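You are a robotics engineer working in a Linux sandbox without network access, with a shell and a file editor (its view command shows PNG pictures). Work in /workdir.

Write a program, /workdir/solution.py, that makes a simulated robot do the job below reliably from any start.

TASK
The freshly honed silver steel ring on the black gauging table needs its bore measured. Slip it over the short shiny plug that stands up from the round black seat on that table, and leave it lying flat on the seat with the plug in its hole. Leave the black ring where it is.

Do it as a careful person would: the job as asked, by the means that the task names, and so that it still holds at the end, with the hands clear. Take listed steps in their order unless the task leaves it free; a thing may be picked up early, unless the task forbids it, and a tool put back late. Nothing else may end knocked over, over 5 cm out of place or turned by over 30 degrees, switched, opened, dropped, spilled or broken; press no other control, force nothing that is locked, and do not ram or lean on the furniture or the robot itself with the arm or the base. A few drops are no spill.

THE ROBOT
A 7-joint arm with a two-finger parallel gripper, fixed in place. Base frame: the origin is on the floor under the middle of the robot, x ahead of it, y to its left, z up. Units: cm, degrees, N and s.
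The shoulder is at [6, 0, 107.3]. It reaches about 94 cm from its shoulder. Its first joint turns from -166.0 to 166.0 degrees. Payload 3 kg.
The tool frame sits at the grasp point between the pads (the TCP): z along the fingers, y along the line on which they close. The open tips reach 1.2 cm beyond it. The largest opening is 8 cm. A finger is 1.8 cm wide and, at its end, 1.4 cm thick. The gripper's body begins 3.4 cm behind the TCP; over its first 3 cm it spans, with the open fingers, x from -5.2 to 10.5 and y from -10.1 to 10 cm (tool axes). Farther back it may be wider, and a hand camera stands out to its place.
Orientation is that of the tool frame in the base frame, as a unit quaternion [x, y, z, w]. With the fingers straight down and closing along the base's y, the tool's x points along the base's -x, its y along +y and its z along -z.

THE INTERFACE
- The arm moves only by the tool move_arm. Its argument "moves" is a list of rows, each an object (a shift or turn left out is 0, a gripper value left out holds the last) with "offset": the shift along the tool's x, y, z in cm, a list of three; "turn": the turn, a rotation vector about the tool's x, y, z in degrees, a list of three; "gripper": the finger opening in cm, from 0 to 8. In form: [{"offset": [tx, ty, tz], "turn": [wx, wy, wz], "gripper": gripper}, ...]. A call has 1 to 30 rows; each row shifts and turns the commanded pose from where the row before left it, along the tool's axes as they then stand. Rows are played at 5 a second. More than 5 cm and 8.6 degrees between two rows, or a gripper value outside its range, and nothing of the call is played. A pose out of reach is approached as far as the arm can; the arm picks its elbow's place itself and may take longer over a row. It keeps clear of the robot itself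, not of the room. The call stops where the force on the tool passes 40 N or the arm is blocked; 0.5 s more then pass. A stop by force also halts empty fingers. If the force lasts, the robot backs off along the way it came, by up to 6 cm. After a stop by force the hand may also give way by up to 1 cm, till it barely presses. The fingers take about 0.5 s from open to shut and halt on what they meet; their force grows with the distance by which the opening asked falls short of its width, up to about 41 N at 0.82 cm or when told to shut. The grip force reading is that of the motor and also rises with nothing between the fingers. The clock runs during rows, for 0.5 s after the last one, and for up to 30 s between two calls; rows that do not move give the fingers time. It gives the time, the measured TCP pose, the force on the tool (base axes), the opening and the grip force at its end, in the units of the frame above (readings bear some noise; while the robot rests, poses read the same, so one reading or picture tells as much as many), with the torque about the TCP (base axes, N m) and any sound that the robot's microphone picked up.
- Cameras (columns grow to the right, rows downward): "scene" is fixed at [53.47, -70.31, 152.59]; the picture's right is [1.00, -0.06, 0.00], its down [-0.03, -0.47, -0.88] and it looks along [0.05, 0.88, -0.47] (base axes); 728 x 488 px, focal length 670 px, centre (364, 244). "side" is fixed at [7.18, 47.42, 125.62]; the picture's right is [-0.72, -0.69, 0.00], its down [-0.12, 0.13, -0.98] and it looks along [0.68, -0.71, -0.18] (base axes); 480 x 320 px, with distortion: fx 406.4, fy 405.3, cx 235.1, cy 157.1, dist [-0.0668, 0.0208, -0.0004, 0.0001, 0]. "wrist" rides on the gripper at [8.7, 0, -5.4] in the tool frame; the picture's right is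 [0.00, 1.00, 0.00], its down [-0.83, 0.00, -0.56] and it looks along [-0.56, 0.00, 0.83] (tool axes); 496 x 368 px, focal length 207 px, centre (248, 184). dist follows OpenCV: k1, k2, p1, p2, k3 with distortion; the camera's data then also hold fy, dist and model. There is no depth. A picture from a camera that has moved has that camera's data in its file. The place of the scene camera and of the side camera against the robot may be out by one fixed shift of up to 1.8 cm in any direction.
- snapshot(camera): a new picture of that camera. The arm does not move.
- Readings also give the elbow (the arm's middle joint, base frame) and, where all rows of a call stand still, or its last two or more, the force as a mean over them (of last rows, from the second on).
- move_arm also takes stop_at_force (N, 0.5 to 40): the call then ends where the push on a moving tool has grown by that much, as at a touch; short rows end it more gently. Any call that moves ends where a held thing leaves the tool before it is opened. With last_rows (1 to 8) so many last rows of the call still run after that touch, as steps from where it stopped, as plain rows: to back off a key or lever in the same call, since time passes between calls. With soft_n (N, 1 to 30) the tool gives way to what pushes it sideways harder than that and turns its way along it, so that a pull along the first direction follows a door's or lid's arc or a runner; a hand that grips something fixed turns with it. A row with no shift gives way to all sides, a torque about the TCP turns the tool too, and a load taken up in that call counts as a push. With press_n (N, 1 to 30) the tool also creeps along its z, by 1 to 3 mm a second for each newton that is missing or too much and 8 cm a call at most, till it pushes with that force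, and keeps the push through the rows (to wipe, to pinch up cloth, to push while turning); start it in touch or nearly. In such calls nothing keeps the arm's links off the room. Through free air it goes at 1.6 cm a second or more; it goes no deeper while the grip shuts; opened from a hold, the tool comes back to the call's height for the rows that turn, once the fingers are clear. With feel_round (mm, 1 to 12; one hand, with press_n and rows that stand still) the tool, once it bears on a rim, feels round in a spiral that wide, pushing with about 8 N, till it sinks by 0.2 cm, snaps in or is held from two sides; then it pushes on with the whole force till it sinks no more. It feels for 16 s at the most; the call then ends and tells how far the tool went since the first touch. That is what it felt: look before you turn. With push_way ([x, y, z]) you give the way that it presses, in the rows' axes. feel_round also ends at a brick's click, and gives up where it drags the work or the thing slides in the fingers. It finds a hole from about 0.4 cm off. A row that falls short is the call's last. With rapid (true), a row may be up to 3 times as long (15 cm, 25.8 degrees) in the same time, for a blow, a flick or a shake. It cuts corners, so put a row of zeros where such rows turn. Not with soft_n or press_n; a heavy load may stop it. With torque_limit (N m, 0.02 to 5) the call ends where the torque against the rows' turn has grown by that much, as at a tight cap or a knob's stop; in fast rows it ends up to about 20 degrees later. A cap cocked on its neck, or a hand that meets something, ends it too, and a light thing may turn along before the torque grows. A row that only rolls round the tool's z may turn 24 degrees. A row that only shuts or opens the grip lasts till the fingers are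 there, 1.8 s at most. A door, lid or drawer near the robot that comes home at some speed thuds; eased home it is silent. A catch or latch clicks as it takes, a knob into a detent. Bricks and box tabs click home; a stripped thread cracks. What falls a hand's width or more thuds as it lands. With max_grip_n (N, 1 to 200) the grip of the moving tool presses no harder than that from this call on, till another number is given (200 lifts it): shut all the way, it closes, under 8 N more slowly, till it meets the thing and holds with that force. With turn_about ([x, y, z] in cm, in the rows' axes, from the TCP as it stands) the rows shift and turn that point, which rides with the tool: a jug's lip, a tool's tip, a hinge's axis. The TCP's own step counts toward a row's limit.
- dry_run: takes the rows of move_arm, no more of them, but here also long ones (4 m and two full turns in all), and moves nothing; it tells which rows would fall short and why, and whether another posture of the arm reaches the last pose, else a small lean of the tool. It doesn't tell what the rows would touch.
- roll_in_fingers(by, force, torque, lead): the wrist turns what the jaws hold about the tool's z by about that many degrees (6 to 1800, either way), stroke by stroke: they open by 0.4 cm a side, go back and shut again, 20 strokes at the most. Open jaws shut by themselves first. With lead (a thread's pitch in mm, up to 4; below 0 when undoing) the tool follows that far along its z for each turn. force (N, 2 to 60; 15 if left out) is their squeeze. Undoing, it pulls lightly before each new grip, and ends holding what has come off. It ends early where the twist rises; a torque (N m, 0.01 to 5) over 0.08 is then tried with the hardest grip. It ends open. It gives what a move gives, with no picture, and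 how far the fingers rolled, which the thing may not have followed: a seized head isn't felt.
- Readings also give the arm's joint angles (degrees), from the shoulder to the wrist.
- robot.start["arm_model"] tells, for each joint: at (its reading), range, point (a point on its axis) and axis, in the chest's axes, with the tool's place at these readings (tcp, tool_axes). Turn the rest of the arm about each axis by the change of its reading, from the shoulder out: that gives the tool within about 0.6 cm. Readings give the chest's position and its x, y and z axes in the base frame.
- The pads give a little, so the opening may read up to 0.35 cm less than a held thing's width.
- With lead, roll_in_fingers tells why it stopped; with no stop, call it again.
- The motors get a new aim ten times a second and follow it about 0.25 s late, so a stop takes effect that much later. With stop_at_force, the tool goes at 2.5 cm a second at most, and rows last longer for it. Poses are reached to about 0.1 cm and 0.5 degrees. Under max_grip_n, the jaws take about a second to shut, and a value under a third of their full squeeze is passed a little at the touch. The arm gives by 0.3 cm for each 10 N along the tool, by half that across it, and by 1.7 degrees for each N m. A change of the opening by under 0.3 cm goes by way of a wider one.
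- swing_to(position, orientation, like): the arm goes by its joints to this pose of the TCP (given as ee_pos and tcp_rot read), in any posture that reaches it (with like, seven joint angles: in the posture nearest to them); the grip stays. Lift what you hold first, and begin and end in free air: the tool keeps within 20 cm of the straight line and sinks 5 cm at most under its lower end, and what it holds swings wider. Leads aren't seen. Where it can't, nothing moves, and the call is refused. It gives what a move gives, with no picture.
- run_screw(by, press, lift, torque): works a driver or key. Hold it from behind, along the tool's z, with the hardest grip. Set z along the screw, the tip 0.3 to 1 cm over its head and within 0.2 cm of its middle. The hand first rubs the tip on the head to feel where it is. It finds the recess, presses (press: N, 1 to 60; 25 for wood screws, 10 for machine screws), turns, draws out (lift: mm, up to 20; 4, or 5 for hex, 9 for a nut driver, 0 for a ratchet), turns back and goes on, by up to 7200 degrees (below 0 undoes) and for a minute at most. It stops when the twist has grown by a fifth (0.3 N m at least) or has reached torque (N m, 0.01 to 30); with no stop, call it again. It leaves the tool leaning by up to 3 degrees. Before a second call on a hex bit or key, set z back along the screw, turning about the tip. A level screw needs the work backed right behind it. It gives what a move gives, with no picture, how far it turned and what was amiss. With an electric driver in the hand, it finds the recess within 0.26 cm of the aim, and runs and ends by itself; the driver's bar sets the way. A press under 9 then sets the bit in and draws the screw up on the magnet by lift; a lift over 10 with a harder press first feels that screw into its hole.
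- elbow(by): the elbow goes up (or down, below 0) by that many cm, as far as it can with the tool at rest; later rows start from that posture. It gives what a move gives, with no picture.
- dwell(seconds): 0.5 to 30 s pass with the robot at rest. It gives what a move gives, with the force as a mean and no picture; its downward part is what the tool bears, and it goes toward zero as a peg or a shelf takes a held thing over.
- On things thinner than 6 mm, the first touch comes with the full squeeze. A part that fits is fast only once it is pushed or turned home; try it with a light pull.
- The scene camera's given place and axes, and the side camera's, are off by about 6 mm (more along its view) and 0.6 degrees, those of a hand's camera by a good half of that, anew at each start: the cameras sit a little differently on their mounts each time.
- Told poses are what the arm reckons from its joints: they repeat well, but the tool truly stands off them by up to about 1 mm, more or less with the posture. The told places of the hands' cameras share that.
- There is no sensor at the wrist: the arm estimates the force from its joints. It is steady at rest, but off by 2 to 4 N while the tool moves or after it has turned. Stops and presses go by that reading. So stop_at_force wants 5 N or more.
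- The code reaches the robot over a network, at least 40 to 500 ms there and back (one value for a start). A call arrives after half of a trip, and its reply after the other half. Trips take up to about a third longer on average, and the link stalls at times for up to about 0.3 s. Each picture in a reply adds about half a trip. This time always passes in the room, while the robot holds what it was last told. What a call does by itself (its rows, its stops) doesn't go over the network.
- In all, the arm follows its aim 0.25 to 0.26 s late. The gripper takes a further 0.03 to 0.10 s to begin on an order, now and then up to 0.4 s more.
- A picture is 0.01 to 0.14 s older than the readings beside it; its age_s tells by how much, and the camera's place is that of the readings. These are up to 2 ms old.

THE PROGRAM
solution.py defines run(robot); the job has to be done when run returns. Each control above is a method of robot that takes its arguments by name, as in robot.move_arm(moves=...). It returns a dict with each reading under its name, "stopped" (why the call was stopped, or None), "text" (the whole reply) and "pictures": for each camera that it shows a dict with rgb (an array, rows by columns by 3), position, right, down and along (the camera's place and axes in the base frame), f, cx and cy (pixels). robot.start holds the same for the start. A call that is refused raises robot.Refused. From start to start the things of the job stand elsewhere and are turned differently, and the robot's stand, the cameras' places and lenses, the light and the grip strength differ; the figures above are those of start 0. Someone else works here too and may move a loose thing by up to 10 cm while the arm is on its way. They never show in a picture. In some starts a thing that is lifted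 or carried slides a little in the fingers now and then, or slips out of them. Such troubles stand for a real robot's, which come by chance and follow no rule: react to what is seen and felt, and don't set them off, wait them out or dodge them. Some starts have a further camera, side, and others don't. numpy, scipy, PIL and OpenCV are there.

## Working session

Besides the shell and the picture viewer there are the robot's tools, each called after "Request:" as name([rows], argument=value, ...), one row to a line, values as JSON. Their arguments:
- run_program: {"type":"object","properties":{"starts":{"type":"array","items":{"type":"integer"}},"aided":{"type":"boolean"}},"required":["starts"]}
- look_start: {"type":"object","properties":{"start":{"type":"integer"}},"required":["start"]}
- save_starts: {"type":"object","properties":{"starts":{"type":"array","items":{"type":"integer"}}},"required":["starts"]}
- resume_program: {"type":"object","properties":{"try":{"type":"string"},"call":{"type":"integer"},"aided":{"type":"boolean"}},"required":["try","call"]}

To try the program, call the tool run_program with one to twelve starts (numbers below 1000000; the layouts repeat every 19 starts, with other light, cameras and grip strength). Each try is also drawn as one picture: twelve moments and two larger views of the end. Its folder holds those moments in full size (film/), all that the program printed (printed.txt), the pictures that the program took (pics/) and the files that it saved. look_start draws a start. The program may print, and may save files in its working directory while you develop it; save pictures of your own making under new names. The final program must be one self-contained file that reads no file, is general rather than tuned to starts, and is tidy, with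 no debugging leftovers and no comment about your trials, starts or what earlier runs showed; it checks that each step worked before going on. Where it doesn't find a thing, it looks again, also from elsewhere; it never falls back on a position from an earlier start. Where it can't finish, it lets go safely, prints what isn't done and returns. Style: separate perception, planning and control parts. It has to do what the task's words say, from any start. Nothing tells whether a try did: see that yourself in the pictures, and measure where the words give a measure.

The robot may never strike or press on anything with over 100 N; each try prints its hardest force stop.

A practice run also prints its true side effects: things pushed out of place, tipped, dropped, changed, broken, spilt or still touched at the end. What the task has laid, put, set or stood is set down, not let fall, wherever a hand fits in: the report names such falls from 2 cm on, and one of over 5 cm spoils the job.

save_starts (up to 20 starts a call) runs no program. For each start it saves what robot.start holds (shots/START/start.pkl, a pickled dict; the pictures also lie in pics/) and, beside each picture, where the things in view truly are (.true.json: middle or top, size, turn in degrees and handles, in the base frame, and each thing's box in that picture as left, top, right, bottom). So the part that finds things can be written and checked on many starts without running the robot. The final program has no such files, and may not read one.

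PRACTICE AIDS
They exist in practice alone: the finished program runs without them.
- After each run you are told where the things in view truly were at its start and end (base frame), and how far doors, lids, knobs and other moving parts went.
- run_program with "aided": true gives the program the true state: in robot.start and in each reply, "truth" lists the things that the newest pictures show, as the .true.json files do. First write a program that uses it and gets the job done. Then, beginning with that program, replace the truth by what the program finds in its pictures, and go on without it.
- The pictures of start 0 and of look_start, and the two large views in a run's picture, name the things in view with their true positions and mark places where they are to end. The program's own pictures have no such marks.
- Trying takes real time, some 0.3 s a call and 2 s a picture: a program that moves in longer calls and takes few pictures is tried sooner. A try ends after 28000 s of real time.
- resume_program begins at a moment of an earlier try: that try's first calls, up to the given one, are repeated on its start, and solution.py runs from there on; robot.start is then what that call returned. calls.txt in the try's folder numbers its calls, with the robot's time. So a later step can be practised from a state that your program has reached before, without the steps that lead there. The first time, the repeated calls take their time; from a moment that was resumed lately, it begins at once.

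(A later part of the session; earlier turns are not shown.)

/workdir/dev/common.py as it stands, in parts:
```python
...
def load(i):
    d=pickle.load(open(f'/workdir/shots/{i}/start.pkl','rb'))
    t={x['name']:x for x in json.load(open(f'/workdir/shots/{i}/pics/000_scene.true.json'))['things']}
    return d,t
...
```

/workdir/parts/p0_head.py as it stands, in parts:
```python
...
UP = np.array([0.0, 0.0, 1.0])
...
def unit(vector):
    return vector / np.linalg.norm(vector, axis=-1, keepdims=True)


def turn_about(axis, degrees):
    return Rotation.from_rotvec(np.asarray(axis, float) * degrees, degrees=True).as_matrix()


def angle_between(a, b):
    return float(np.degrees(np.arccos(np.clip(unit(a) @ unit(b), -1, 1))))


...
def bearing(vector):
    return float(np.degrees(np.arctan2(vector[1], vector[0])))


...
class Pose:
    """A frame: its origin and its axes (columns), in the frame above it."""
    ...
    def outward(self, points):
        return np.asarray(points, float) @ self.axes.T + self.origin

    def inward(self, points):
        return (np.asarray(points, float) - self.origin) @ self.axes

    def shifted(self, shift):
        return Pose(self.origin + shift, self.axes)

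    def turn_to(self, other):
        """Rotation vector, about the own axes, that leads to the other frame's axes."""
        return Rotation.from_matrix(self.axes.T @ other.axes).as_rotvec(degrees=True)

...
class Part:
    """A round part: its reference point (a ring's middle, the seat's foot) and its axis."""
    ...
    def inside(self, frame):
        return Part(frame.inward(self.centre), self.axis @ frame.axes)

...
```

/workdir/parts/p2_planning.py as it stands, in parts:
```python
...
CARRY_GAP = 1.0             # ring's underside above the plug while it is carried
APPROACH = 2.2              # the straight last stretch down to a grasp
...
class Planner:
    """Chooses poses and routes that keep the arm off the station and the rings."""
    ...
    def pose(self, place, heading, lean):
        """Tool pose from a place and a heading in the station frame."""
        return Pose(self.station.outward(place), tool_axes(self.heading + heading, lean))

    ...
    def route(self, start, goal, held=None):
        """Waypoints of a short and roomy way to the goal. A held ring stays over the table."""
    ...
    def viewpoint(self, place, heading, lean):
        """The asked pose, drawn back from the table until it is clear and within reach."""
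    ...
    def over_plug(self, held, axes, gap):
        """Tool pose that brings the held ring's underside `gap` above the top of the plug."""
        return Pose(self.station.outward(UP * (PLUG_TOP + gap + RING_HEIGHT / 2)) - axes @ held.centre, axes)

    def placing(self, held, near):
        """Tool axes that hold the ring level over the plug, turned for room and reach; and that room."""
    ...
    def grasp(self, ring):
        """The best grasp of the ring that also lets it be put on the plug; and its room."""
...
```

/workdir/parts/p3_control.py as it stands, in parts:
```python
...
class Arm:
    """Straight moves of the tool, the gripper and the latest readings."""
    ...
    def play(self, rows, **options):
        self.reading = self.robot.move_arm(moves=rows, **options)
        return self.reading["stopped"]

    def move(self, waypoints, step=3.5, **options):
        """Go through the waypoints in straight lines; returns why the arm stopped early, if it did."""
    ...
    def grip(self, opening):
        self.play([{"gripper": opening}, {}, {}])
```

```bash
cd /workdir; cat parts/dbg_aided.py; cat parts/dbg_ins.py; cat dev/common.py; cat dev/prof.py; cat dev/tplan.py; cat dev/mont.py
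```

```text
import pickle
def run(robot):
    LOG=[]
    def truth(r):
        return {t['name']:t for t in r['truth']}
    arm=Arm(robot)
    def say(tag,st=None):
        r=arm.reading
        print(tag,'t',r['time'],'stop',st,'err',(arm.pose.origin-arm.aim.origin).round(2),arm.aim.turn_to(arm.pose).round(2),'F',r['ft_force'],'open',r['opening'],r['grasp_force'])
    def snap(tag,cam='wrist'):
        r=robot.snapshot(camera=cam);LOG.append(dict(tag=tag,pic=r['pictures'][cam],cam=cam,reading={k:v for k,v in arm.reading.items() if k!='pictures'},truth=truth(r)));return truth(r)
    T=truth(robot.start);n=T['air gauge nest']
    station=Pose(np.array(n['top'])-UP*2,turn_about(UP,n['yaw']+22))
    pl=Planner(station)
    try:
        for k,v in enumerate([((-22,-2,18),-20,10),((-7,3,12),-50,15),((-13,3,10),-10,35),((-6,2,11),35,15),((-5,3,12),-15,0)]):
            g=pl.viewpoint(*v);st=arm.move([g] if k==0 else pl.route(arm.aim,g));say(f'view{k} {station.inward(g.origin).round(1)}',st);T.update(snap(f'view{k}'))
        ring=Part(np.array(T['honed ring']['centre']),UP)
        pl.rings=[Part(np.array(T['master ring']['centre']),UP)] if 'master ring' in T else []
        g,room=pl.grasp(ring);print('grasp',station.inward(ring.centre).round(1),'room',room,'heading',bearing(-g.axes[:,0])-pl.heading,'lean',angle_between(g.axes[:,2],-UP))
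        above=g.shifted(UP*APPROACH);pl.rings.append(ring)
        say('above',arm.move(pl.route(arm.aim,above)));T=snap('above');print(T['honed ring'])
        say('down',arm.move([g],step=1.5,stop_at_force=10));snap('down')
        arm.grip(0);say('grip');print(snap('grip')['honed ring'])
        pl.rings.pop();say('lift',arm.move([above],step=1.5));T=snap('lift');print(T['honed ring'])
        held=Part(np.array(T['honed ring']['centre']),np.array(g.axes.T@UP)@arm.pose.axes.T).inside(arm.pose)
        print('held',held)
        axes,m=pl.placing(held,arm.aim.axes)
        hov=pl.over_plug(held,axes,CARRY_GAP)
        near=hov.shifted(unit((arm.aim.origin-hov.origin)*[1,1,0])*4.5);rt=pl.route(arm.aim,near,held);print([station.inward(p.origin).round(1) for p in rt]);say('near',arm.move(rt,step=1.5));T=snap('near');print(T['honed ring'])
        say('hover',arm.move([hov],step=1.5));T=snap('hover');print(T['honed ring'])
        say('insert',arm.move([pl.over_plug(held,axes,-3.5)],step=.5,stop_at_force=8));print(arm.reading['text']);T=snap('insert');print(T['honed ring'],station.inward(arm.pose.outward(held.centre)))
        arm.grip(8);say('open');snap('open')
        say('up',arm.move([arm.aim.shifted(UP*5)],step=1.5));snap('up')
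        say('away',arm.move([pl.viewpoint((-10,0,12),-20,15)]));print(snap('away')['honed ring'])
    finally:
        pickle.dump(LOG,open('log.pkl','wb'))
def run(robot):
    arm=Arm(robot)
    def tr():
        r=robot.snapshot(camera='wrist');return {t['name']:t for t in r['truth']}
    T=tr();n=T['air gauge nest'];top=np.array(n['top'])
    hov=arm.pose;c=hov.inward(T['honed ring']['centre'])
    hov=hov.shifted(top+UP*5.1-hov.outward(c));seat=hov.shifted(-UP*4.0)
    def say(tag,st,look=False):
        r=arm.reading;t=tr()['honed ring'] if look else None
        print(tag,'t',r['time'],(st or '')[:60],'| d',(arm.pose.outward(c)-top-UP*1.1).round(2),hov.turn_to(arm.pose).round(1),'F',r['ft_force'],*(('ring',(np.array(t['centre'])-top).round(1),t['tilt']) if t else ()))
    def reset():
        arm.aim=arm.pose;arm.grip(7.5);t=tr()['honed ring']
        if t['centre'][2]>top[2]+1.3:
            print('   STUCK',t['centre'],t['tilt']);arm.move([hov.shifted(UP*.3)]);arm.grip(0);arm.move([hov.shifted(-UP*1.3)],step=.3,stop_at_force=25);arm.move([hov]);arm.grip(7.5)
            t=tr()['honed ring'];print('   now',t['centre'],t['tilt'])
            if t['centre'][2]>top[2]+1.3: raise SystemExit
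        arm.move([seat]);arm.move([seat.shifted(seat.origin-arm.pose.origin)]);arm.grip(0);arm.move([hov],step=.4);say(' reset',None,True)
    first=True
    for name,off in PLAN:
        if not first: reset()
        first=False
        h=hov.shifted(np.array([*off,-.9]));arm.move([h]);down=(-UP@h.axes);say(f'{name} {off}',None)
        for k in range(3):
            if name=='wiggle':
                a=np.arange(25)*np.pi/3;r=.12*np.minimum(1,np.minimum(np.arange(25),24-np.arange(25))/3)
                P=np.stack([r*np.cos(a),r*np.sin(a),0*a],1)@h.axes
                st=arm.play([{'offset':d.tolist()} for d in np.diff(P,axis=0)],press_n=6,push_way=down.tolist())
            if name=='twist':
                st=arm.play([{'turn':(down*s*3).tolist()} for s in [1,1,-1,-1,-1,-1,1,1]*3],press_n=6,push_way=down.tolist(),turn_about=c.tolist())
            if name=='feel': st=arm.play([{}]*5,press_n=10,push_way=down.tolist(),feel_round=2)
            done=(arm.pose.outward(c)-top)[2]<1.3
            say('    ',st,not done)
            if name=='feel': print(arm.reading['text'].split('\n')[13:])
            if done: break
    arm.grip(8)
PLAN=[(n,o) for o in[(.15,0),(0,.15),(-.22,0)] for n in('twist','wiggle','feel')]
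import pickle,json,numpy as np,cv2
def load(i):
    d=pickle.load(open(f'/workdir/shots/{i}/start.pkl','rb'))
    t={x['name']:x for x in json.load(open(f'/workdir/shots/{i}/pics/000_scene.true.json'))['things']}
    return d,t
def proj(p,P):
    P=np.asarray(P,float)-p['position']
    z=P@p['along'];x=P@p['right']/z;y=P@p['down']/z
    if 'dist' in p:
        k1,k2,p1,p2,k3=p['dist'];r=x*x+y*y;g=1+k1*r+k2*r*r+k3*r**3
        x,y=x*g+2*p1*x*y+p2*(r+2*x*x),y*g+p1*(r+2*y*y)+2*p2*x*y
    return np.stack([p['cx']+p['f']*x,p['cy']+p.get('fy',p['f'])*y],-1)
def frame(t):
    n=t['air gauge nest'];a=np.radians(n['yaw'])
    R=np.array([[np.cos(a),-np.sin(a),0],[np.sin(a),np.cos(a),0],[0,0,1]])
    return R,np.array(n['top'][:2]+[0])
def gamma(im,g=0.55): return (255*(im/255.)**g).astype(np.uint8)
from common import *
from PIL import Image
from scipy.spatial.transform import Rotation as Rot
from scipy.optimize import least_squares
from scipy.ndimage import map_coordinates as mc
def prep(p):
    g=np.log(p['rgb'].astype(np.float32).mean(2)+15);g=cv2.GaussianBlur(g,(0,0),.7)
    p['gx']=cv2.Sobel(g,-1,1,0,ksize=1)/2;p['gy']=cv2.Sobel(g,-1,0,1,ksize=1)/2
def corr(p,m):
    C=np.stack([p['right'],p['down'],p['along']],1);C2=C@Rot.from_rotvec(m[3:],degrees=True).as_matrix()
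    q=dict(p);q.update(position=p['position']+C@m[:3],right=C2[:,0],down=C2[:,1],along=C2[:,2]);return q
def circ(c,r,z,a): return c+np.stack([r*np.cos(a),r*np.sin(a),0*a+z],-1)
def arcs(p,c,M):
    d=p['position']-c;a0=np.arctan2(d[1],d[0]);out=[]
    for r,z,lo,hi in M:
        a=a0+np.radians(np.arange(lo,hi,8.));out.append((circ(c,r,z,a)-c,np.stack([-np.sin(a),np.cos(a),0*a],-1)))
    return np.vstack([o[0] for o in out]),np.vstack([o[1] for o in out])
def match(p,P,T,w):
    uv=proj(p,P);t=proj(p,P+.01*T)-uv;t/=np.linalg.norm(t,axis=1)[:,None];n=t[:,::-1]*[1,-1]
    s=np.arange(-w,w+.01,.25);q=uv[:,None]+s[None,:,None]*n[:,None]
    g=np.abs(mc(p['gx'],[q[...,1],q[...,0]],order=1)*n[:,:1]+mc(p['gy'],[q[...,1],q[...,0]],order=1)*n[:,1:])
    k=g.argmax(1);ok=(k>0)&(k<len(s)-1);return uv+s[k][:,None]*n,n,ok*np.minimum(g.max(1)/.06,1)
NEST=[(1.1,3.0,0,360),(3.3,.5,-140,140),(4.4,.45,-80,80),(4.9,0,-80,80),(5.,-2,-70,70)]
RING=[(2.97,2.2,0,360),(1.43,2.2,0,360),(3,0,-65,65)]
def bundle(s,NEST,RING):
    L=[r['pictures']['wrist'] for r in pickle.load(open(f'../runs/002_start{s}/log.pkl','rb')) if r['pictures']]
    for p in L:prep(p)
    t=load(s)[1];n=np.array(t['air gauge nest']['top']);r=np.array(t['honed ring']['centre'])-[0,0,1.1]
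    m=np.zeros(6)
    for w in [5,4,3,3,2,2,1.5,1.5]:
        D=[]
        for p in L:
            q=corr(p,m)
            for c,M in ((r,RING),(n,NEST)):
                if not M: continue
                P,T=arcs(q,c,M);D.append((p,P+c,*match(q,P+c,T,w)))
        f=lambda m:np.concatenate([((proj(corr(p,m),P)-e)*nn).sum(1)*ww for p,P,e,nn,ww in D]+[m[:3]/.3,m[3:]/.35])
        m=least_squares(f,m,loss='soft_l1',f_scale=.5).x
    print(s,m.round(2));return [corr(p,m) for p in L],n,r
def evid(L,c,lo,hi,zs):
    rs=np.arange(.7,5.5,.025);E=np.zeros((len(zs),len(rs)))
    for p in L:
        d=p['position']-c;a=np.arctan2(d[1],d[0])+np.radians(np.arange(lo,hi,5.))
        R,Z,A=np.meshgrid(rs,zs,a);P=circ(c,R,Z,A);uv=proj(p,P);t=proj(p,circ(c,R,Z,A+.001))-uv;t/=np.linalg.norm(t,axis=-1)[...,None]
        gx=mc(p['gx'],[uv[...,1],uv[...,0]],order=1);gy=mc(p['gy'],[uv[...,1],uv[...,0]],order=1)
        gn=gx*t[...,1]-gy*t[...,0];gt=gx*t[...,0]+gy*t[...,1]
        E+=((gn**2-gt**2)/(gn**2+gt**2+.03**2)).mean(-1)
    return E/len(L),rs
if __name__=='__main__':
    L,n,r=bundle(3,[(1.1,3.0,0,360)],RING)
    zs=np.arange(3.6,-2.4,-.025);T=[]
    from scipy.ndimage import maximum_filter
    for c,lo,hi,V in((n,0,360,L[2:7]),(n,-85,85,L[2:7]),(r,0,360,L[1:6])):
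        E,rs=evid(V,c,lo,hi,zs);T.append(cv2.resize(cv2.applyColorMap((np.clip(E,0,1)*255).astype(np.uint8),cv2.COLORMAP_TURBO),None,fx=2.5,fy=2.5))
        print([(round(float(rs[j]),2),round(float(zs[i]),2),round(float(E[i,j]),2)) for i,j in np.argwhere((E==maximum_filter(E,7))&(E>.4))])
    cv2.imwrite('/tmp/a.png',np.hstack(T))
import sys;sys.path.insert(0,'/workdir')
from solution import *
import time
for r,rob in [((-6.7,4.2),(86.1,1.4)),((-6.6,8.8),(76.1,1.4)),((-6.6,7.4),(76.1,1.4)),((-6.4,11.4),(86.1,1.4)),((-6.6,5.2),(87.9,-7.8)),((-10,16),(87.9,-7.8)),((-10,16),(76,1.4)),((-3,13),(87.9,-7.8)),((1,9),(87.9,-7.8))]:
    st=Pose(np.array([*rob,95.5]),turn_about(UP,22));ring=Part(st.origin+[*r,1.1],UP)
    pl=Planner(st,[Part(ring.centre+[-4,10.5,0],UP)]);t=time.time();g,room=pl.grasp(ring);held=ring.inside(g)
    a,m=pl.placing(held,g.axes)
    print(r,rob,round(room,2),round(bearing(-g.axes[:,0])-22),round(angle_between(g.axes[:,2],-UP)),round(pl.finger_clearance([g])[0],2),round(pl.body_clearance([g])[0],2),'place',round(bearing(-a[:,0])-22),round(m,2),round(time.time()-t,2))
    ab=g.shifted(UP*APPROACH)
    try:
        v=pl.viewpoint((-5,3,12),-15,10);pl.rings.append(ring);rt=pl.route(v,ab);print('    in ',[st.inward(p.origin).round(1).tolist() for p in rt],round(pl.room(poses_along([v]+rt)).min(),2));pl.rings.pop()
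        rt=pl.route(ab,pl.over_plug(held,a,1),held);print('    out',[st.inward(p.origin).round(1).tolist() for p in rt],round(pl.room(poses_along([ab]+rt),held).min(),2),round(time.time()-t,2))
    except Unfinished as e: print('   ',e)
import sys,glob,cv2,numpy as np
fs=sorted(f for a in sys.argv[3:] for f in glob.glob(a));n=int(sys.argv[2])
T=[(255*(cv2.imread(f)/255.)**.7).astype(np.uint8) for f in fs]
T=[cv2.resize(t,T[0].shape[1::-1]) for t in T]
for t,f in zip(T,fs): cv2.putText(t,f.split('/')[-3][-12:]+' '+f.split('/')[-1],(5,15),0,.45,(0,255,255))
while len(T)%n:T.append(0*T[0])
cv2.imwrite(sys.argv[1],np.vstack([np.hstack(T[k:k+n]) for k in range(0,len(T),n)]))
```

View /workdir/start0/pics/000_scene.png

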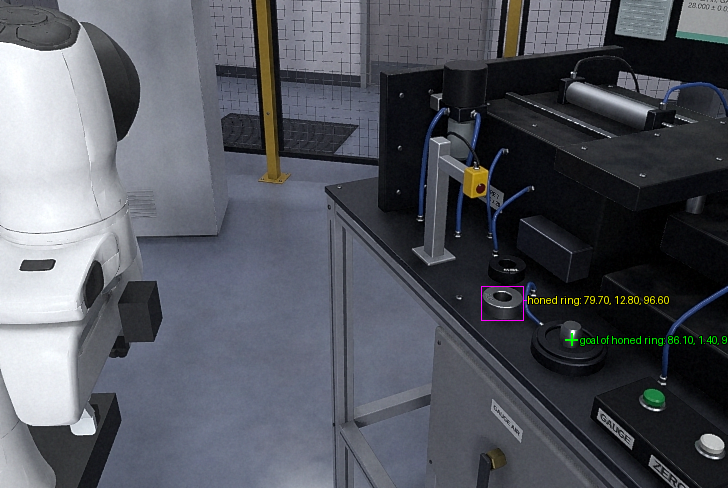

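```bash
cd /workdir/parts; sed -i "s/^PLAN=.*/PLAN=[('twist',o) for o in [(0,.15),(-.22,0),(0,-.22),(.25,0),(.05,.05),(-.1,.1)]]/" dbg_ins.py; cat p0_head.py p2_planning.py p3_control.py dbg_ins.py > ../solution.py; cat ../runs/003_start1/calls.txt | cut -c1-150
```

```text
1 2.9 s move_arm
2 3.2 s snapshot
3 5.4 s move_arm
4 5.7 s snapshot
5 8.3 s move_arm
6 8.6 s snapshot
7 11.3 s move_arm
8 11.6 s snapshot
9 14.3 s move_arm
10 14.7 s snapshot
11 16.8 s move_arm
12 17.1 s snapshot
13 19.1 s move_arm
14 19.4 s snapshot
15 21.2 s move_arm
16 21.4 s snapshot
17 23.1 s move_arm
18 23.4 s snapshot
19 25.6 s move_arm
20 25.9 s snapshot
21 27.9 s move_arm
22 28.2 s snapshot
23 30.7 s move_arm
24 30.9 s snapshot
25 32.7 s move_arm
26 33.0 s snapshot
27 34.9 s move_arm
28 35.2 s snapshot
29 37.0 s move_arm
30 37.2 s snapshot
```

Request:
resume_program(try="003_start1", call=21, aided=true)

```text
start 1: the program ran to its end; ended at 88 s after 29 calls; force stops 0; side effects: none; picture: runs/006_start1/film.png
truly, at the start (base frame, cm): honed ring middle [74.5, 5.7, 96.6], turned 0.0 degrees; air gauge nest top [81.1, 1.4, 97.5], turned 0.0 degrees
truly, at the end (base frame, cm): honed ring middle [81.0, 1.4, 100.7], turned -2.0 degrees; air gauge nest top [81.1, 1.4, 97.5], turned 0.0 degrees; gauge button middle [86.0, -12.8, 99.9], slid to -0.0 (shut 0.0, open 0.4); master ring middle [70.5, 16.2, 96.6], turned 0.0 degrees; zero button middle [89.0, -20.2, 99.9], slid to -0.0 (shut 0.0, open 0.4); gauge air valve middle [70.2, -3.0, 76.6], turned to 0.0 degrees (shut 0.0, open 90.0)
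truly, parts that move: gauge button slides from 0 (shut) to 4 (open) mm: -0 at the start, -0 to -0 on the way, -0 at the end; zero button slides from 0 (shut) to 4 (open) mm: -0 at the start, -0 to -0 on the way, -0 at the end; gauge air valve turns from 0 (shut) to 90 (open) degrees: 0 at the start, 0 to 0 on the way, 0 at the end
twist (0, 0.15) t 29.5  | d [-0.03  0.19  3.22] [-0.1  0.   0. ] F [0.5, -0.9, -2.5]
     t 35.1  | d [-0.   -0.01  1.88] [ 0.2 -0.4 -0. ] F [4.0, -3.7, 2.5] ring [0.  0.  2.9] 1
     t 41.1  | d [-0.03  0.02  0.27] [ 0.2 -0.   0.1] F [1.6, -6.1, 0.3] ring [0.  0.  1.3] 0
     t 47.2  | d [-0.02 -0.01  0.01] [ 0.2 -0.1 -0. ] F [-1.5, -4.3, 1.6]
 reset t 56.6  | d [-0.01  0.08  3.81] [-0.3 -0.1  0.2] F [0.9, -0.6, -3.9] ring [0.  0.1 4.9] 0
twist (-0.22, 0) t 58.3  | d [-0.22  0.11  3.01] [-0.5 -0.2  0.1] F [0.8, -0.6, -2.9]
     t 63.9  | d [-0.22  0.03  2.04] [-0.1 -0.1 -0.7] F [3.4, -2.6, 2.6] ring [-0.1  0.   3.2] 6
     t 69.9  | d [-0.29  0.02  2.02] [-0.1 -0.2 -0.6] F [-0.6, -3.9, 2.0] ring [-0.1  0.   3.2] 6
     t 75.9  | d [-0.28  0.02  2.02] [-0.1  0.  -0.1] F [0.1, -3.5, 2.3] ring [-0.1  0.   3.2] 6
   STUCK [81.0, 1.4, 100.7] 6
   now [81.0, 1.4, 100.7] 6
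```

```bash
cd /workdir/parts; cat > dbg_ins.py <<'EOF'
def run(robot):
    arm=Arm(robot)
    def tr():
        r=robot.snapshot(camera='wrist');return {t['name']:t for t in r['truth']}
    T=tr();n=T['air gauge nest'];top=np.array(n['top'])
    hov=arm.pose;c=hov.inward(T['honed ring']['centre'])
    hov=hov.shifted(top+UP*5.1-hov.outward(c));seat=hov.shifted(-UP*4.0)
    X=unit(-hov.axes[:,0]*[1,1,0]);Y=np.cross(UP,X);print(X,Y)
    def say(tag,st,look=False):
        r=arm.reading;t=tr()['honed ring'] if look else None
        print(tag,'t',r['time'],(st or '')[:60],'| d',(arm.pose.outward(c)-top-UP*1.1).round(2),hov.turn_to(arm.pose).round(1),'F',r['ft_force'],*(('ring',(np.array(t['centre'])-top).round(1),t['tilt']) if t else ()))
    def reset():
        arm.aim=arm.pose;arm.grip(7.5);t=tr()['honed ring']
        if t['centre'][2]>top[2]+1.3:
            print('   STUCK',t['centre'],t['tilt']);raise SystemExit
        arm.move([seat]);arm.move([seat.shifted(seat.origin-arm.pose.origin)]);arm.grip(0);arm.move([hov],step=.4);say(' reset',None,True)
    first=True
    for name,off in PLAN:
        if not first: reset()
        first=False
        h=hov.shifted(off[0]*X+off[1]*Y-.9*UP);arm.move([h]);down=(-UP@h.axes);say(f'{name} {off}',None)
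        tw=[{'turn':(down*s*3).tolist()} for s in [1,1,-1,-1,-1,-1,1,1]*3]
        st=arm.play(tw,press_n=6,push_way=down.tolist(),turn_about=c.tolist());say('    first',st,True)
        for k in range(4):
            if name=='sweep':
                x=.3*np.sin(np.arange(25)*np.pi/6)
                rows=[dict(r,offset=(d*X@h.axes).tolist()) for r,d in zip(tw,np.diff(x))]
                st=arm.play(rows,press_n=6,push_way=down.tolist(),turn_about=c.tolist())
            if name=='shift':
                if k==0: arm.play([{'offset':(-off[0]*.8*X@h.axes).tolist()},{}]);say('    shifted',None,True)
                st=arm.play(tw,press_n=8,push_way=down.tolist(),turn_about=c.tolist())
            done=(arm.pose.outward(c)-top)[2]<1.3
            say('    ',st,True)
            if done: break
    arm.grip(8)
PLAN=[('shift',(-.22,0)),('sweep',(-.22,0)),('sweep',(.25,0.1)),('shift',(.25,-.1))]
EOF
cat p0_head.py p2_planning.py p3_control.py dbg_ins.py > ../solution.py
```

```text
(no output)
```

Request:
resume_program(try="003_start1", call=21, aided=true)

```text
start 1: the program ran to its end; ended at 64 s after 16 calls; force stops 0; side effects: none; picture: runs/007_start1/film.png
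truly, at the start (base frame, cm): honed ring middle [74.5, 5.7, 96.6], turned 0.0 degrees; air gauge nest top [81.1, 1.4, 97.5], turned 0.0 degrees
truly, at the end (base frame, cm): honed ring middle [81.0, 1.4, 100.6], turned -2.0 degrees; air gauge nest top [81.1, 1.4, 97.5], turned 0.0 degrees; gauge button middle [86.0, -12.8, 99.9], slid to -0.0 (shut 0.0, open 0.4); master ring middle [70.5, 16.2, 96.6], turned 0.0 degrees; zero button middle [89.0, -20.2, 99.9], slid to -0.0 (shut 0.0, open 0.4); gauge air valve middle [70.2, -3.0, 76.6], turned to 0.0 degrees (shut 0.0, open 90.0)
truly, parts that move: gauge button slides from 0 (shut) to 4 (open) mm: -0 at the start, -0 to -0 on the way, -0 at the end; zero button slides from 0 (shut) to 4 (open) mm: -0 at the start, -0 to -0 on the way, -0 at the end; gauge air valve turns from 0 (shut) to 90 (open) degrees: 0 at the start, 0 to 0 on the way, 0 at the end
[ 0.99055783 -0.13709556  0.        ] [ 0.13709556  0.99055783 -0.        ]
shift (-0.22, 0) t 29.5  | d [-0.25  0.07  3.2 ] [-0.1  0.   0. ] F [0.7, -1.0, -2.4]
    first t 35.1  | d [-0.26  0.01  2.14] [-0.2 -0.1 -0.3] F [0.7, -0.3, 2.3] ring [-0.1  0.   3.2] 9
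    shifted t 36.7  | d [-0.25  0.01  2.14] [-0.1  0.1 -0.2] F [-5.2, 0.1, 3.1] ring [-0.1  0.   3.2] 9
     t 42.8  | d [-0.06 -0.02  2.05] [-0.3 -0.3 -0.4] F [0.6, -0.8, 4.3] ring [-0.1  0.   3.1] 6
     t 48.8  | d [-0.11  0.    2.01] [-0.2 -0.3 -0.8] F [0.0, 0.8, 5.0] ring [-0.1  0.   3.1] 7
     t 54.8  | d [-0.08  0.01  1.87] [-0.4 -0.1 -0.9] F [-0.1, -1.2, 5.0] ring [-0.1  0.   3.1] 7
     t 60.8  | d [-0.08  0.01  1.84] [-0.2 -0.3 -0.8] F [0.0, -2.6, 2.9] ring [-0.1  0.   3.1] 7
   STUCK [81.0, 1.4, 100.6] 7
```

```bash
cd /workdir; ls runs/003_start1/pics runs/007_start1/pics; python3 dev/mont.py /tmp/a.png 4 'runs/003_start1/pics/*wrist.png'
```

```text
runs/003_start1/pics:
000_scene.json
000_scene.png
000_side.json
000_side.png
000_wrist.json
000_wrist.png
002_wrist.json
002_wrist.png
005_wrist.json
005_wrist.png
007_wrist.json
007_wrist.png
010_wrist.json
010_wrist.png
012_wrist.json
012_wrist.png
015_wrist.json
015_wrist.png
017_wrist.json
017_wrist.png
019_wrist.json
019_wrist.png
022_wrist.json
022_wrist.png
024_wrist.json
024_wrist.png
026_wrist.json
026_wrist.png
029_wrist.json
029_wrist.png
031_wrist.json
031_wrist.png
034_wrist.json
034_wrist.png
036_wrist.json
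036_wrist.png

runs/007_start1/pics:
028_wrist.json
028_wrist.png
032_wrist.json
032_wrist.png
034_wrist.json
034_wrist.png
037_wrist.json
037_wrist.png
040_wrist.json
040_wrist.png
043_wrist.json
043_wrist.png
046_wrist.json
046_wrist.png
048_wrist.json
048_wrist.png
```

View /tmp/a.png

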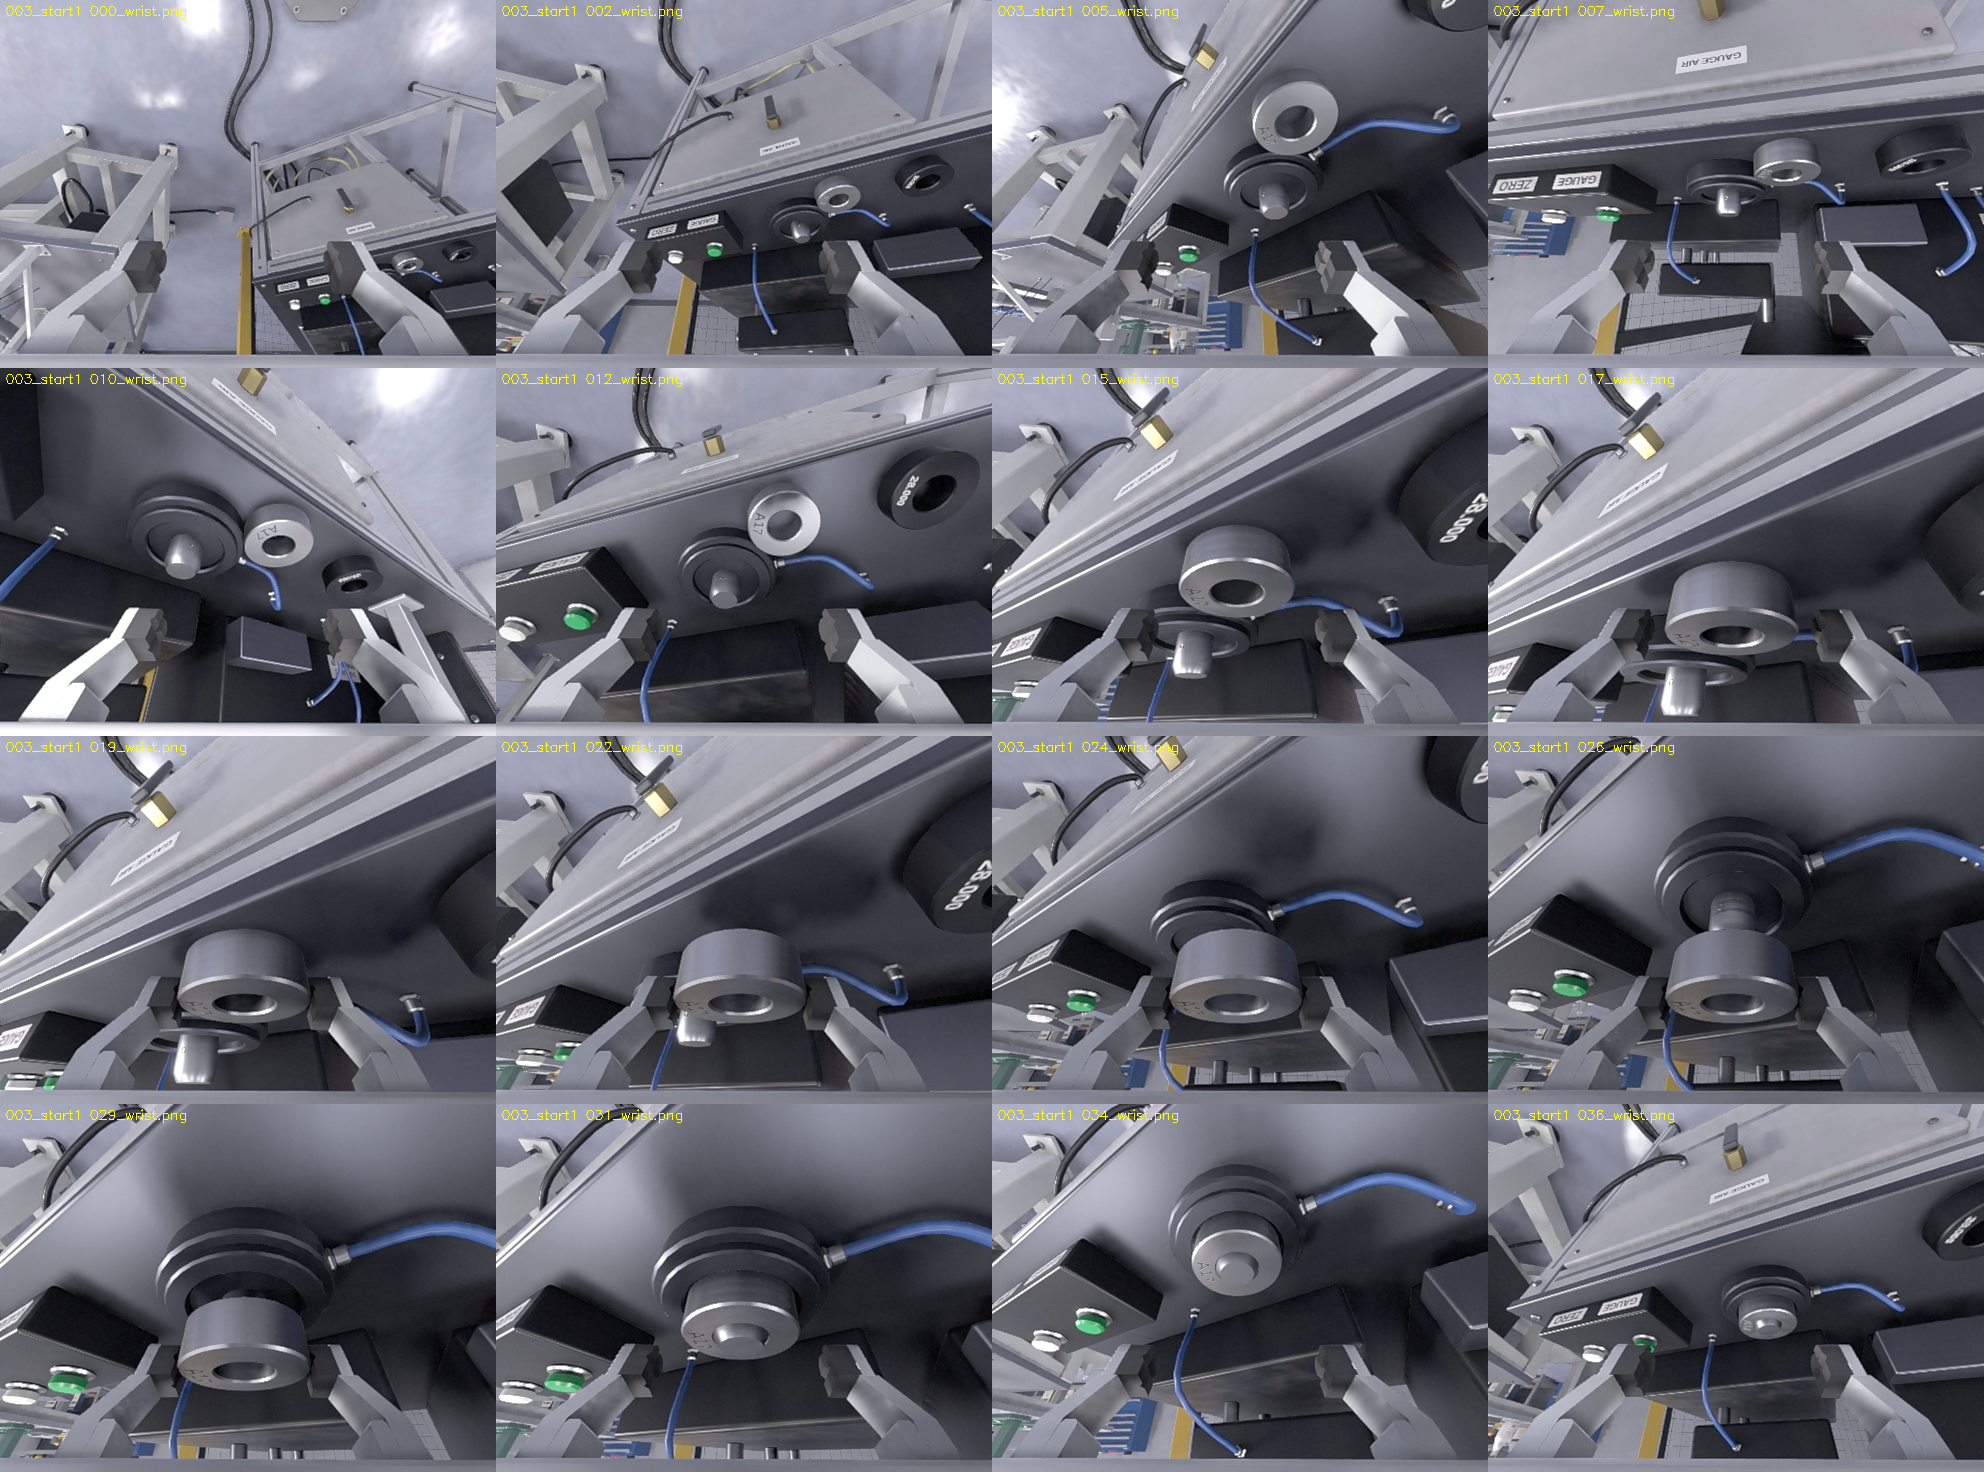

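```bash
cd /workdir/parts; cat > dbg_aided.py <<'EOF'
import pickle
def run(robot):
    LOG=[]
    def truth(r):
        return {t['name']:t for t in r['truth']}
    arm=Arm(robot)
    def say(tag,st=None):
        r=arm.reading
        print(tag,'t',r['time'],'stop',(st or '')[:50],'err',(arm.pose.origin-arm.aim.origin).round(2),'F',r['ft_force'],'open',r['opening'])
    def snap(tag,cam='wrist'):
        r=robot.snapshot(camera=cam);LOG.append(dict(tag=tag,pic=r['pictures'][cam],cam=cam,reading={k:v for k,v in arm.reading.items() if k!='pictures'},truth=truth(r)));return truth(r)
    def ring_of(T): 
        t=T.get('honed ring');return t and (station.inward(t['centre']).round(2),t['tilt'])
    T=truth(robot.start);n=T['air gauge nest']
    station=Pose(np.array(n['top'])-UP*2,turn_about(UP,n['yaw']+22))
    pl=Planner(station);G=dict(stop_at_force=12);print(ring_of(T))
    try:
        for k,v in enumerate([((-22,-2,18),-20,10),((-7,3,12),-50,15),((-13,3,10),-10,35),((-6,2,11),35,15),((-5,3,12),-15,0)]):
            g=pl.viewpoint(*v);st=arm.move([g] if k==0 else pl.route(arm.aim,g),**G);say(f'view{k} {station.inward(g.origin).round(1)}',st);T.update(snap(f'view{k}'))
        for k in range(2):
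            ring=Part(np.array(T['honed ring']['centre']),UP)
            pl.rings=[Part(np.array(T['master ring']['centre']),UP)] if 'master ring' in T else []
            g,room=pl.grasp(ring);print('grasp',station.inward(ring.centre).round(1),'room',round(room,2),'heading',round(bearing(-g.axes[:,0])-pl.heading),'lean',round(angle_between(g.axes[:,2],-UP)))
            above=g.shifted(UP*APPROACH);pl.rings.append(ring)
            say('above',arm.move(pl.route(arm.aim,above),**G));T.update(snap('above'));print(ring_of(T))
            if np.linalg.norm(ring.centre-T['honed ring']['centre'])<.3: break
            print('MOVED')
        say('down',arm.move([g],step=1.5,stop_at_force=10));snap('down')
        arm.grip(0);say('grip');print(ring_of(snap('grip')))
        pl.rings.pop();say('lift',arm.move([above],step=1.5));T=snap('lift');print(ring_of(T))
        held=Part(np.array(T['honed ring']['centre']),np.array(g.axes.T@UP)@arm.pose.axes.T).inside(arm.pose)
        axes,m=pl.placing(held,arm.aim.axes)
        hov=pl.over_plug(held,axes,CARRY_GAP)
        rt=pl.route(arm.aim,hov,held);say('hover',arm.move(rt,step=1.5,**G));T=snap('hover');print(ring_of(T))
        if arm.opening<5: print('LOST');return
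        held=Part(arm.pose.inward(T['honed ring']['centre']),held.axis)
        for gap in (.2,-.4,-.6,-.8):
            say(f'gap{gap}',arm.move([pl.over_plug(held,axes,gap)],step=.5,stop_at_force=6));print(ring_of(snap(f'gap{gap}')))
        down=-UP@arm.pose.axes
        for k in range(3):
            st=arm.play([{'turn':(down*s*3).tolist()} for s in [1,1,-1,-1,-1,-1,1,1]*3],press_n=6,push_way=down.tolist(),turn_about=held.centre.tolist());arm.aim=arm.pose
            z=station.inward(arm.pose.outward(held.centre));say(f'twist {z.round(2)}',st);print(ring_of(snap(f'twist{k}')))
            if z[2]<3.2: break
        arm.grip(7.5);say('open');snap('open')
        say('up',arm.move([arm.aim.shifted(UP*5)],step=1.5,**G));snap('up')
        say('away',arm.move([pl.viewpoint((-10,0,12),-20,15)],**G));print(ring_of(snap('away')))
    finally:
        pickle.dump(LOG,open('log.pkl','wb'))
EOF
cat p0_head.py p2_planning.py p3_control.py dbg_aided.py > ../solution.py; cd ../dev; python3 -c "
from common import *
import sys;sys.path.insert(0,'/workdir')
from solution import *
for i in range(19):
    d,t=load(i);n=t['air gauge nest'];st=Pose(np.array(n['top'])-UP*2,turn_about(UP,n['yaw']+22))
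    r=Part(np.array(t['honed ring']['centre']),UP);m=t.get('master ring')
    pl=Planner(st,[Part(np.array(m['centre']),UP)] if m else []);g,room=pl.grasp(r)
    print(i,n['top'],n['yaw'],st.inward(r.centre).round(1),m and st.inward(m['centre']).round(1),'room',round(room,2),round(bearing(-g.axes[:,0])-pl.heading),round(angle_between(g.axes[:,2],-UP)),'start',st.inward(d['ee_pos']).round(0),list(d['pictures']))
"
```

```text
0 [86.1, 1.4, 97.5] 0.0 [-1.7 13.   1.1] None room 1.5 50 20 start [-58.  -6.  21.] ['scene', 'wrist', 'side']
1 [81.1, 1.4, 97.5] 0.0 [-4.5  6.5  1.1] None room 1.95 -30 15 start [-52. -16.  26.] ['scene', 'wrist', 'side']
2 [54.8, -59.9, 97.5] -45.0 [-4.4  6.7  1.1] None room 1.8 -30 15 start [-49.   1.  28.] ['scene', 'wrist', 'side']
3 [58.4, -63.5, 97.5] -45.0 [-4.   8.   1.1] [-3.8 19.2  1.1] room 1.07 -40 15 start [-24.  35.  28.] ['scene', 'wrist', 'side']
4 [76.1, 1.4, 97.5] 0.0 [-4.6  6.4  1.1] [-4.3 17.6  1.1] room 1.94 -25 15 start [-27.  10.  26.] ['scene', 'wrist', 'side']
5 [81.1, 1.4, 97.5] 0.0 [-3.9  7.9  1.1] None room 1.51 -35 10 start [-40.   2.  24.] ['scene', 'wrist', 'side']
6 [81.1, 1.4, 97.5] 0.0 [-4.3  7.   1.1] [-4.1 18.2  1.1] room 1.65 -35 15 start [-23.  13.  22.] ['scene', 'wrist', 'side']
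7 [59.9, 54.8, 97.5] 45.0 [-3.6  8.7  1.1] None room 1.45 -40 10 start [-52.  -5.  25.] ['scene', 'wrist', 'side']
8 [76.1, 1.4, 97.5] 0.0 [-3.7  8.4  1.1] None room 1.39 -40 10 start [-42.  -3.  24.] ['scene', 'wrist', 'side']
9 [81.1, 1.4, 97.5] 0.0 [-3.3  9.3  1.1] [-3.1 20.6  1.1] room 1.35 -45 10 start [-29.  15.  22.] ['scene', 'wrist', 'side']
10 [58.4, -63.4, 97.5] -45.0 [-4.2  7.2  1.1] None room 1.48 -35 15 start [-58.   0.  24.] ['scene', 'wrist', 'side']
11 [86.1, 1.4, 97.5] 0.0 [-3.2  9.7  1.1] None room 1.43 -45 10 start [-52. -11.  25.] ['scene', 'wrist', 'side']
12 [76.1, 1.4, 97.5] 0.0 [-3.3  9.3  1.1] [-3.1 20.6  1.1] room 1.35 -45 10 start [-25.  34.  30.] ['scene', 'wrist', 'side']
13 [76.1, 1.4, 97.5] 0.0 [-3.6  8.7  1.1] [-3.4 19.9  1.1] room 1.46 -40 10 start [-38.   6.  23.] ['scene', 'wrist', 'side']
14 [76.1, 1.4, 97.5] 0.0 [-2.8 10.6  1.1] None room 1.01 10 15 start [-32.  43.  28.] ['scene', 'wrist', 'side']
15 [58.4, -56.4, 97.5] -45.0 [-3.4  9.4  1.1] [-3.1 20.7  1.1] room 1.44 -45 10 start [-23.  26.  22.] ['scene', 'wrist', 'side']
16 [58.4, -56.4, 97.5] -45.0 [-3.5  9.3  1.1] None room 1.38 -45 10 start [-43. -12.  26.] ['scene', 'wrist', 'side']
17 [81.1, 1.4, 97.5] 0.0 [-4.6  6.4  1.1] None room 1.94 -25 15 start [-57.  -8.  25.] ['scene', 'wrist', 'side']
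18 [81.1, 1.4, 97.5] 0.0 [-4.6  6.4  1.1] None room 1.94 -25 15 start [-47. -16.  30.] ['scene', 'wrist', 'side']
```

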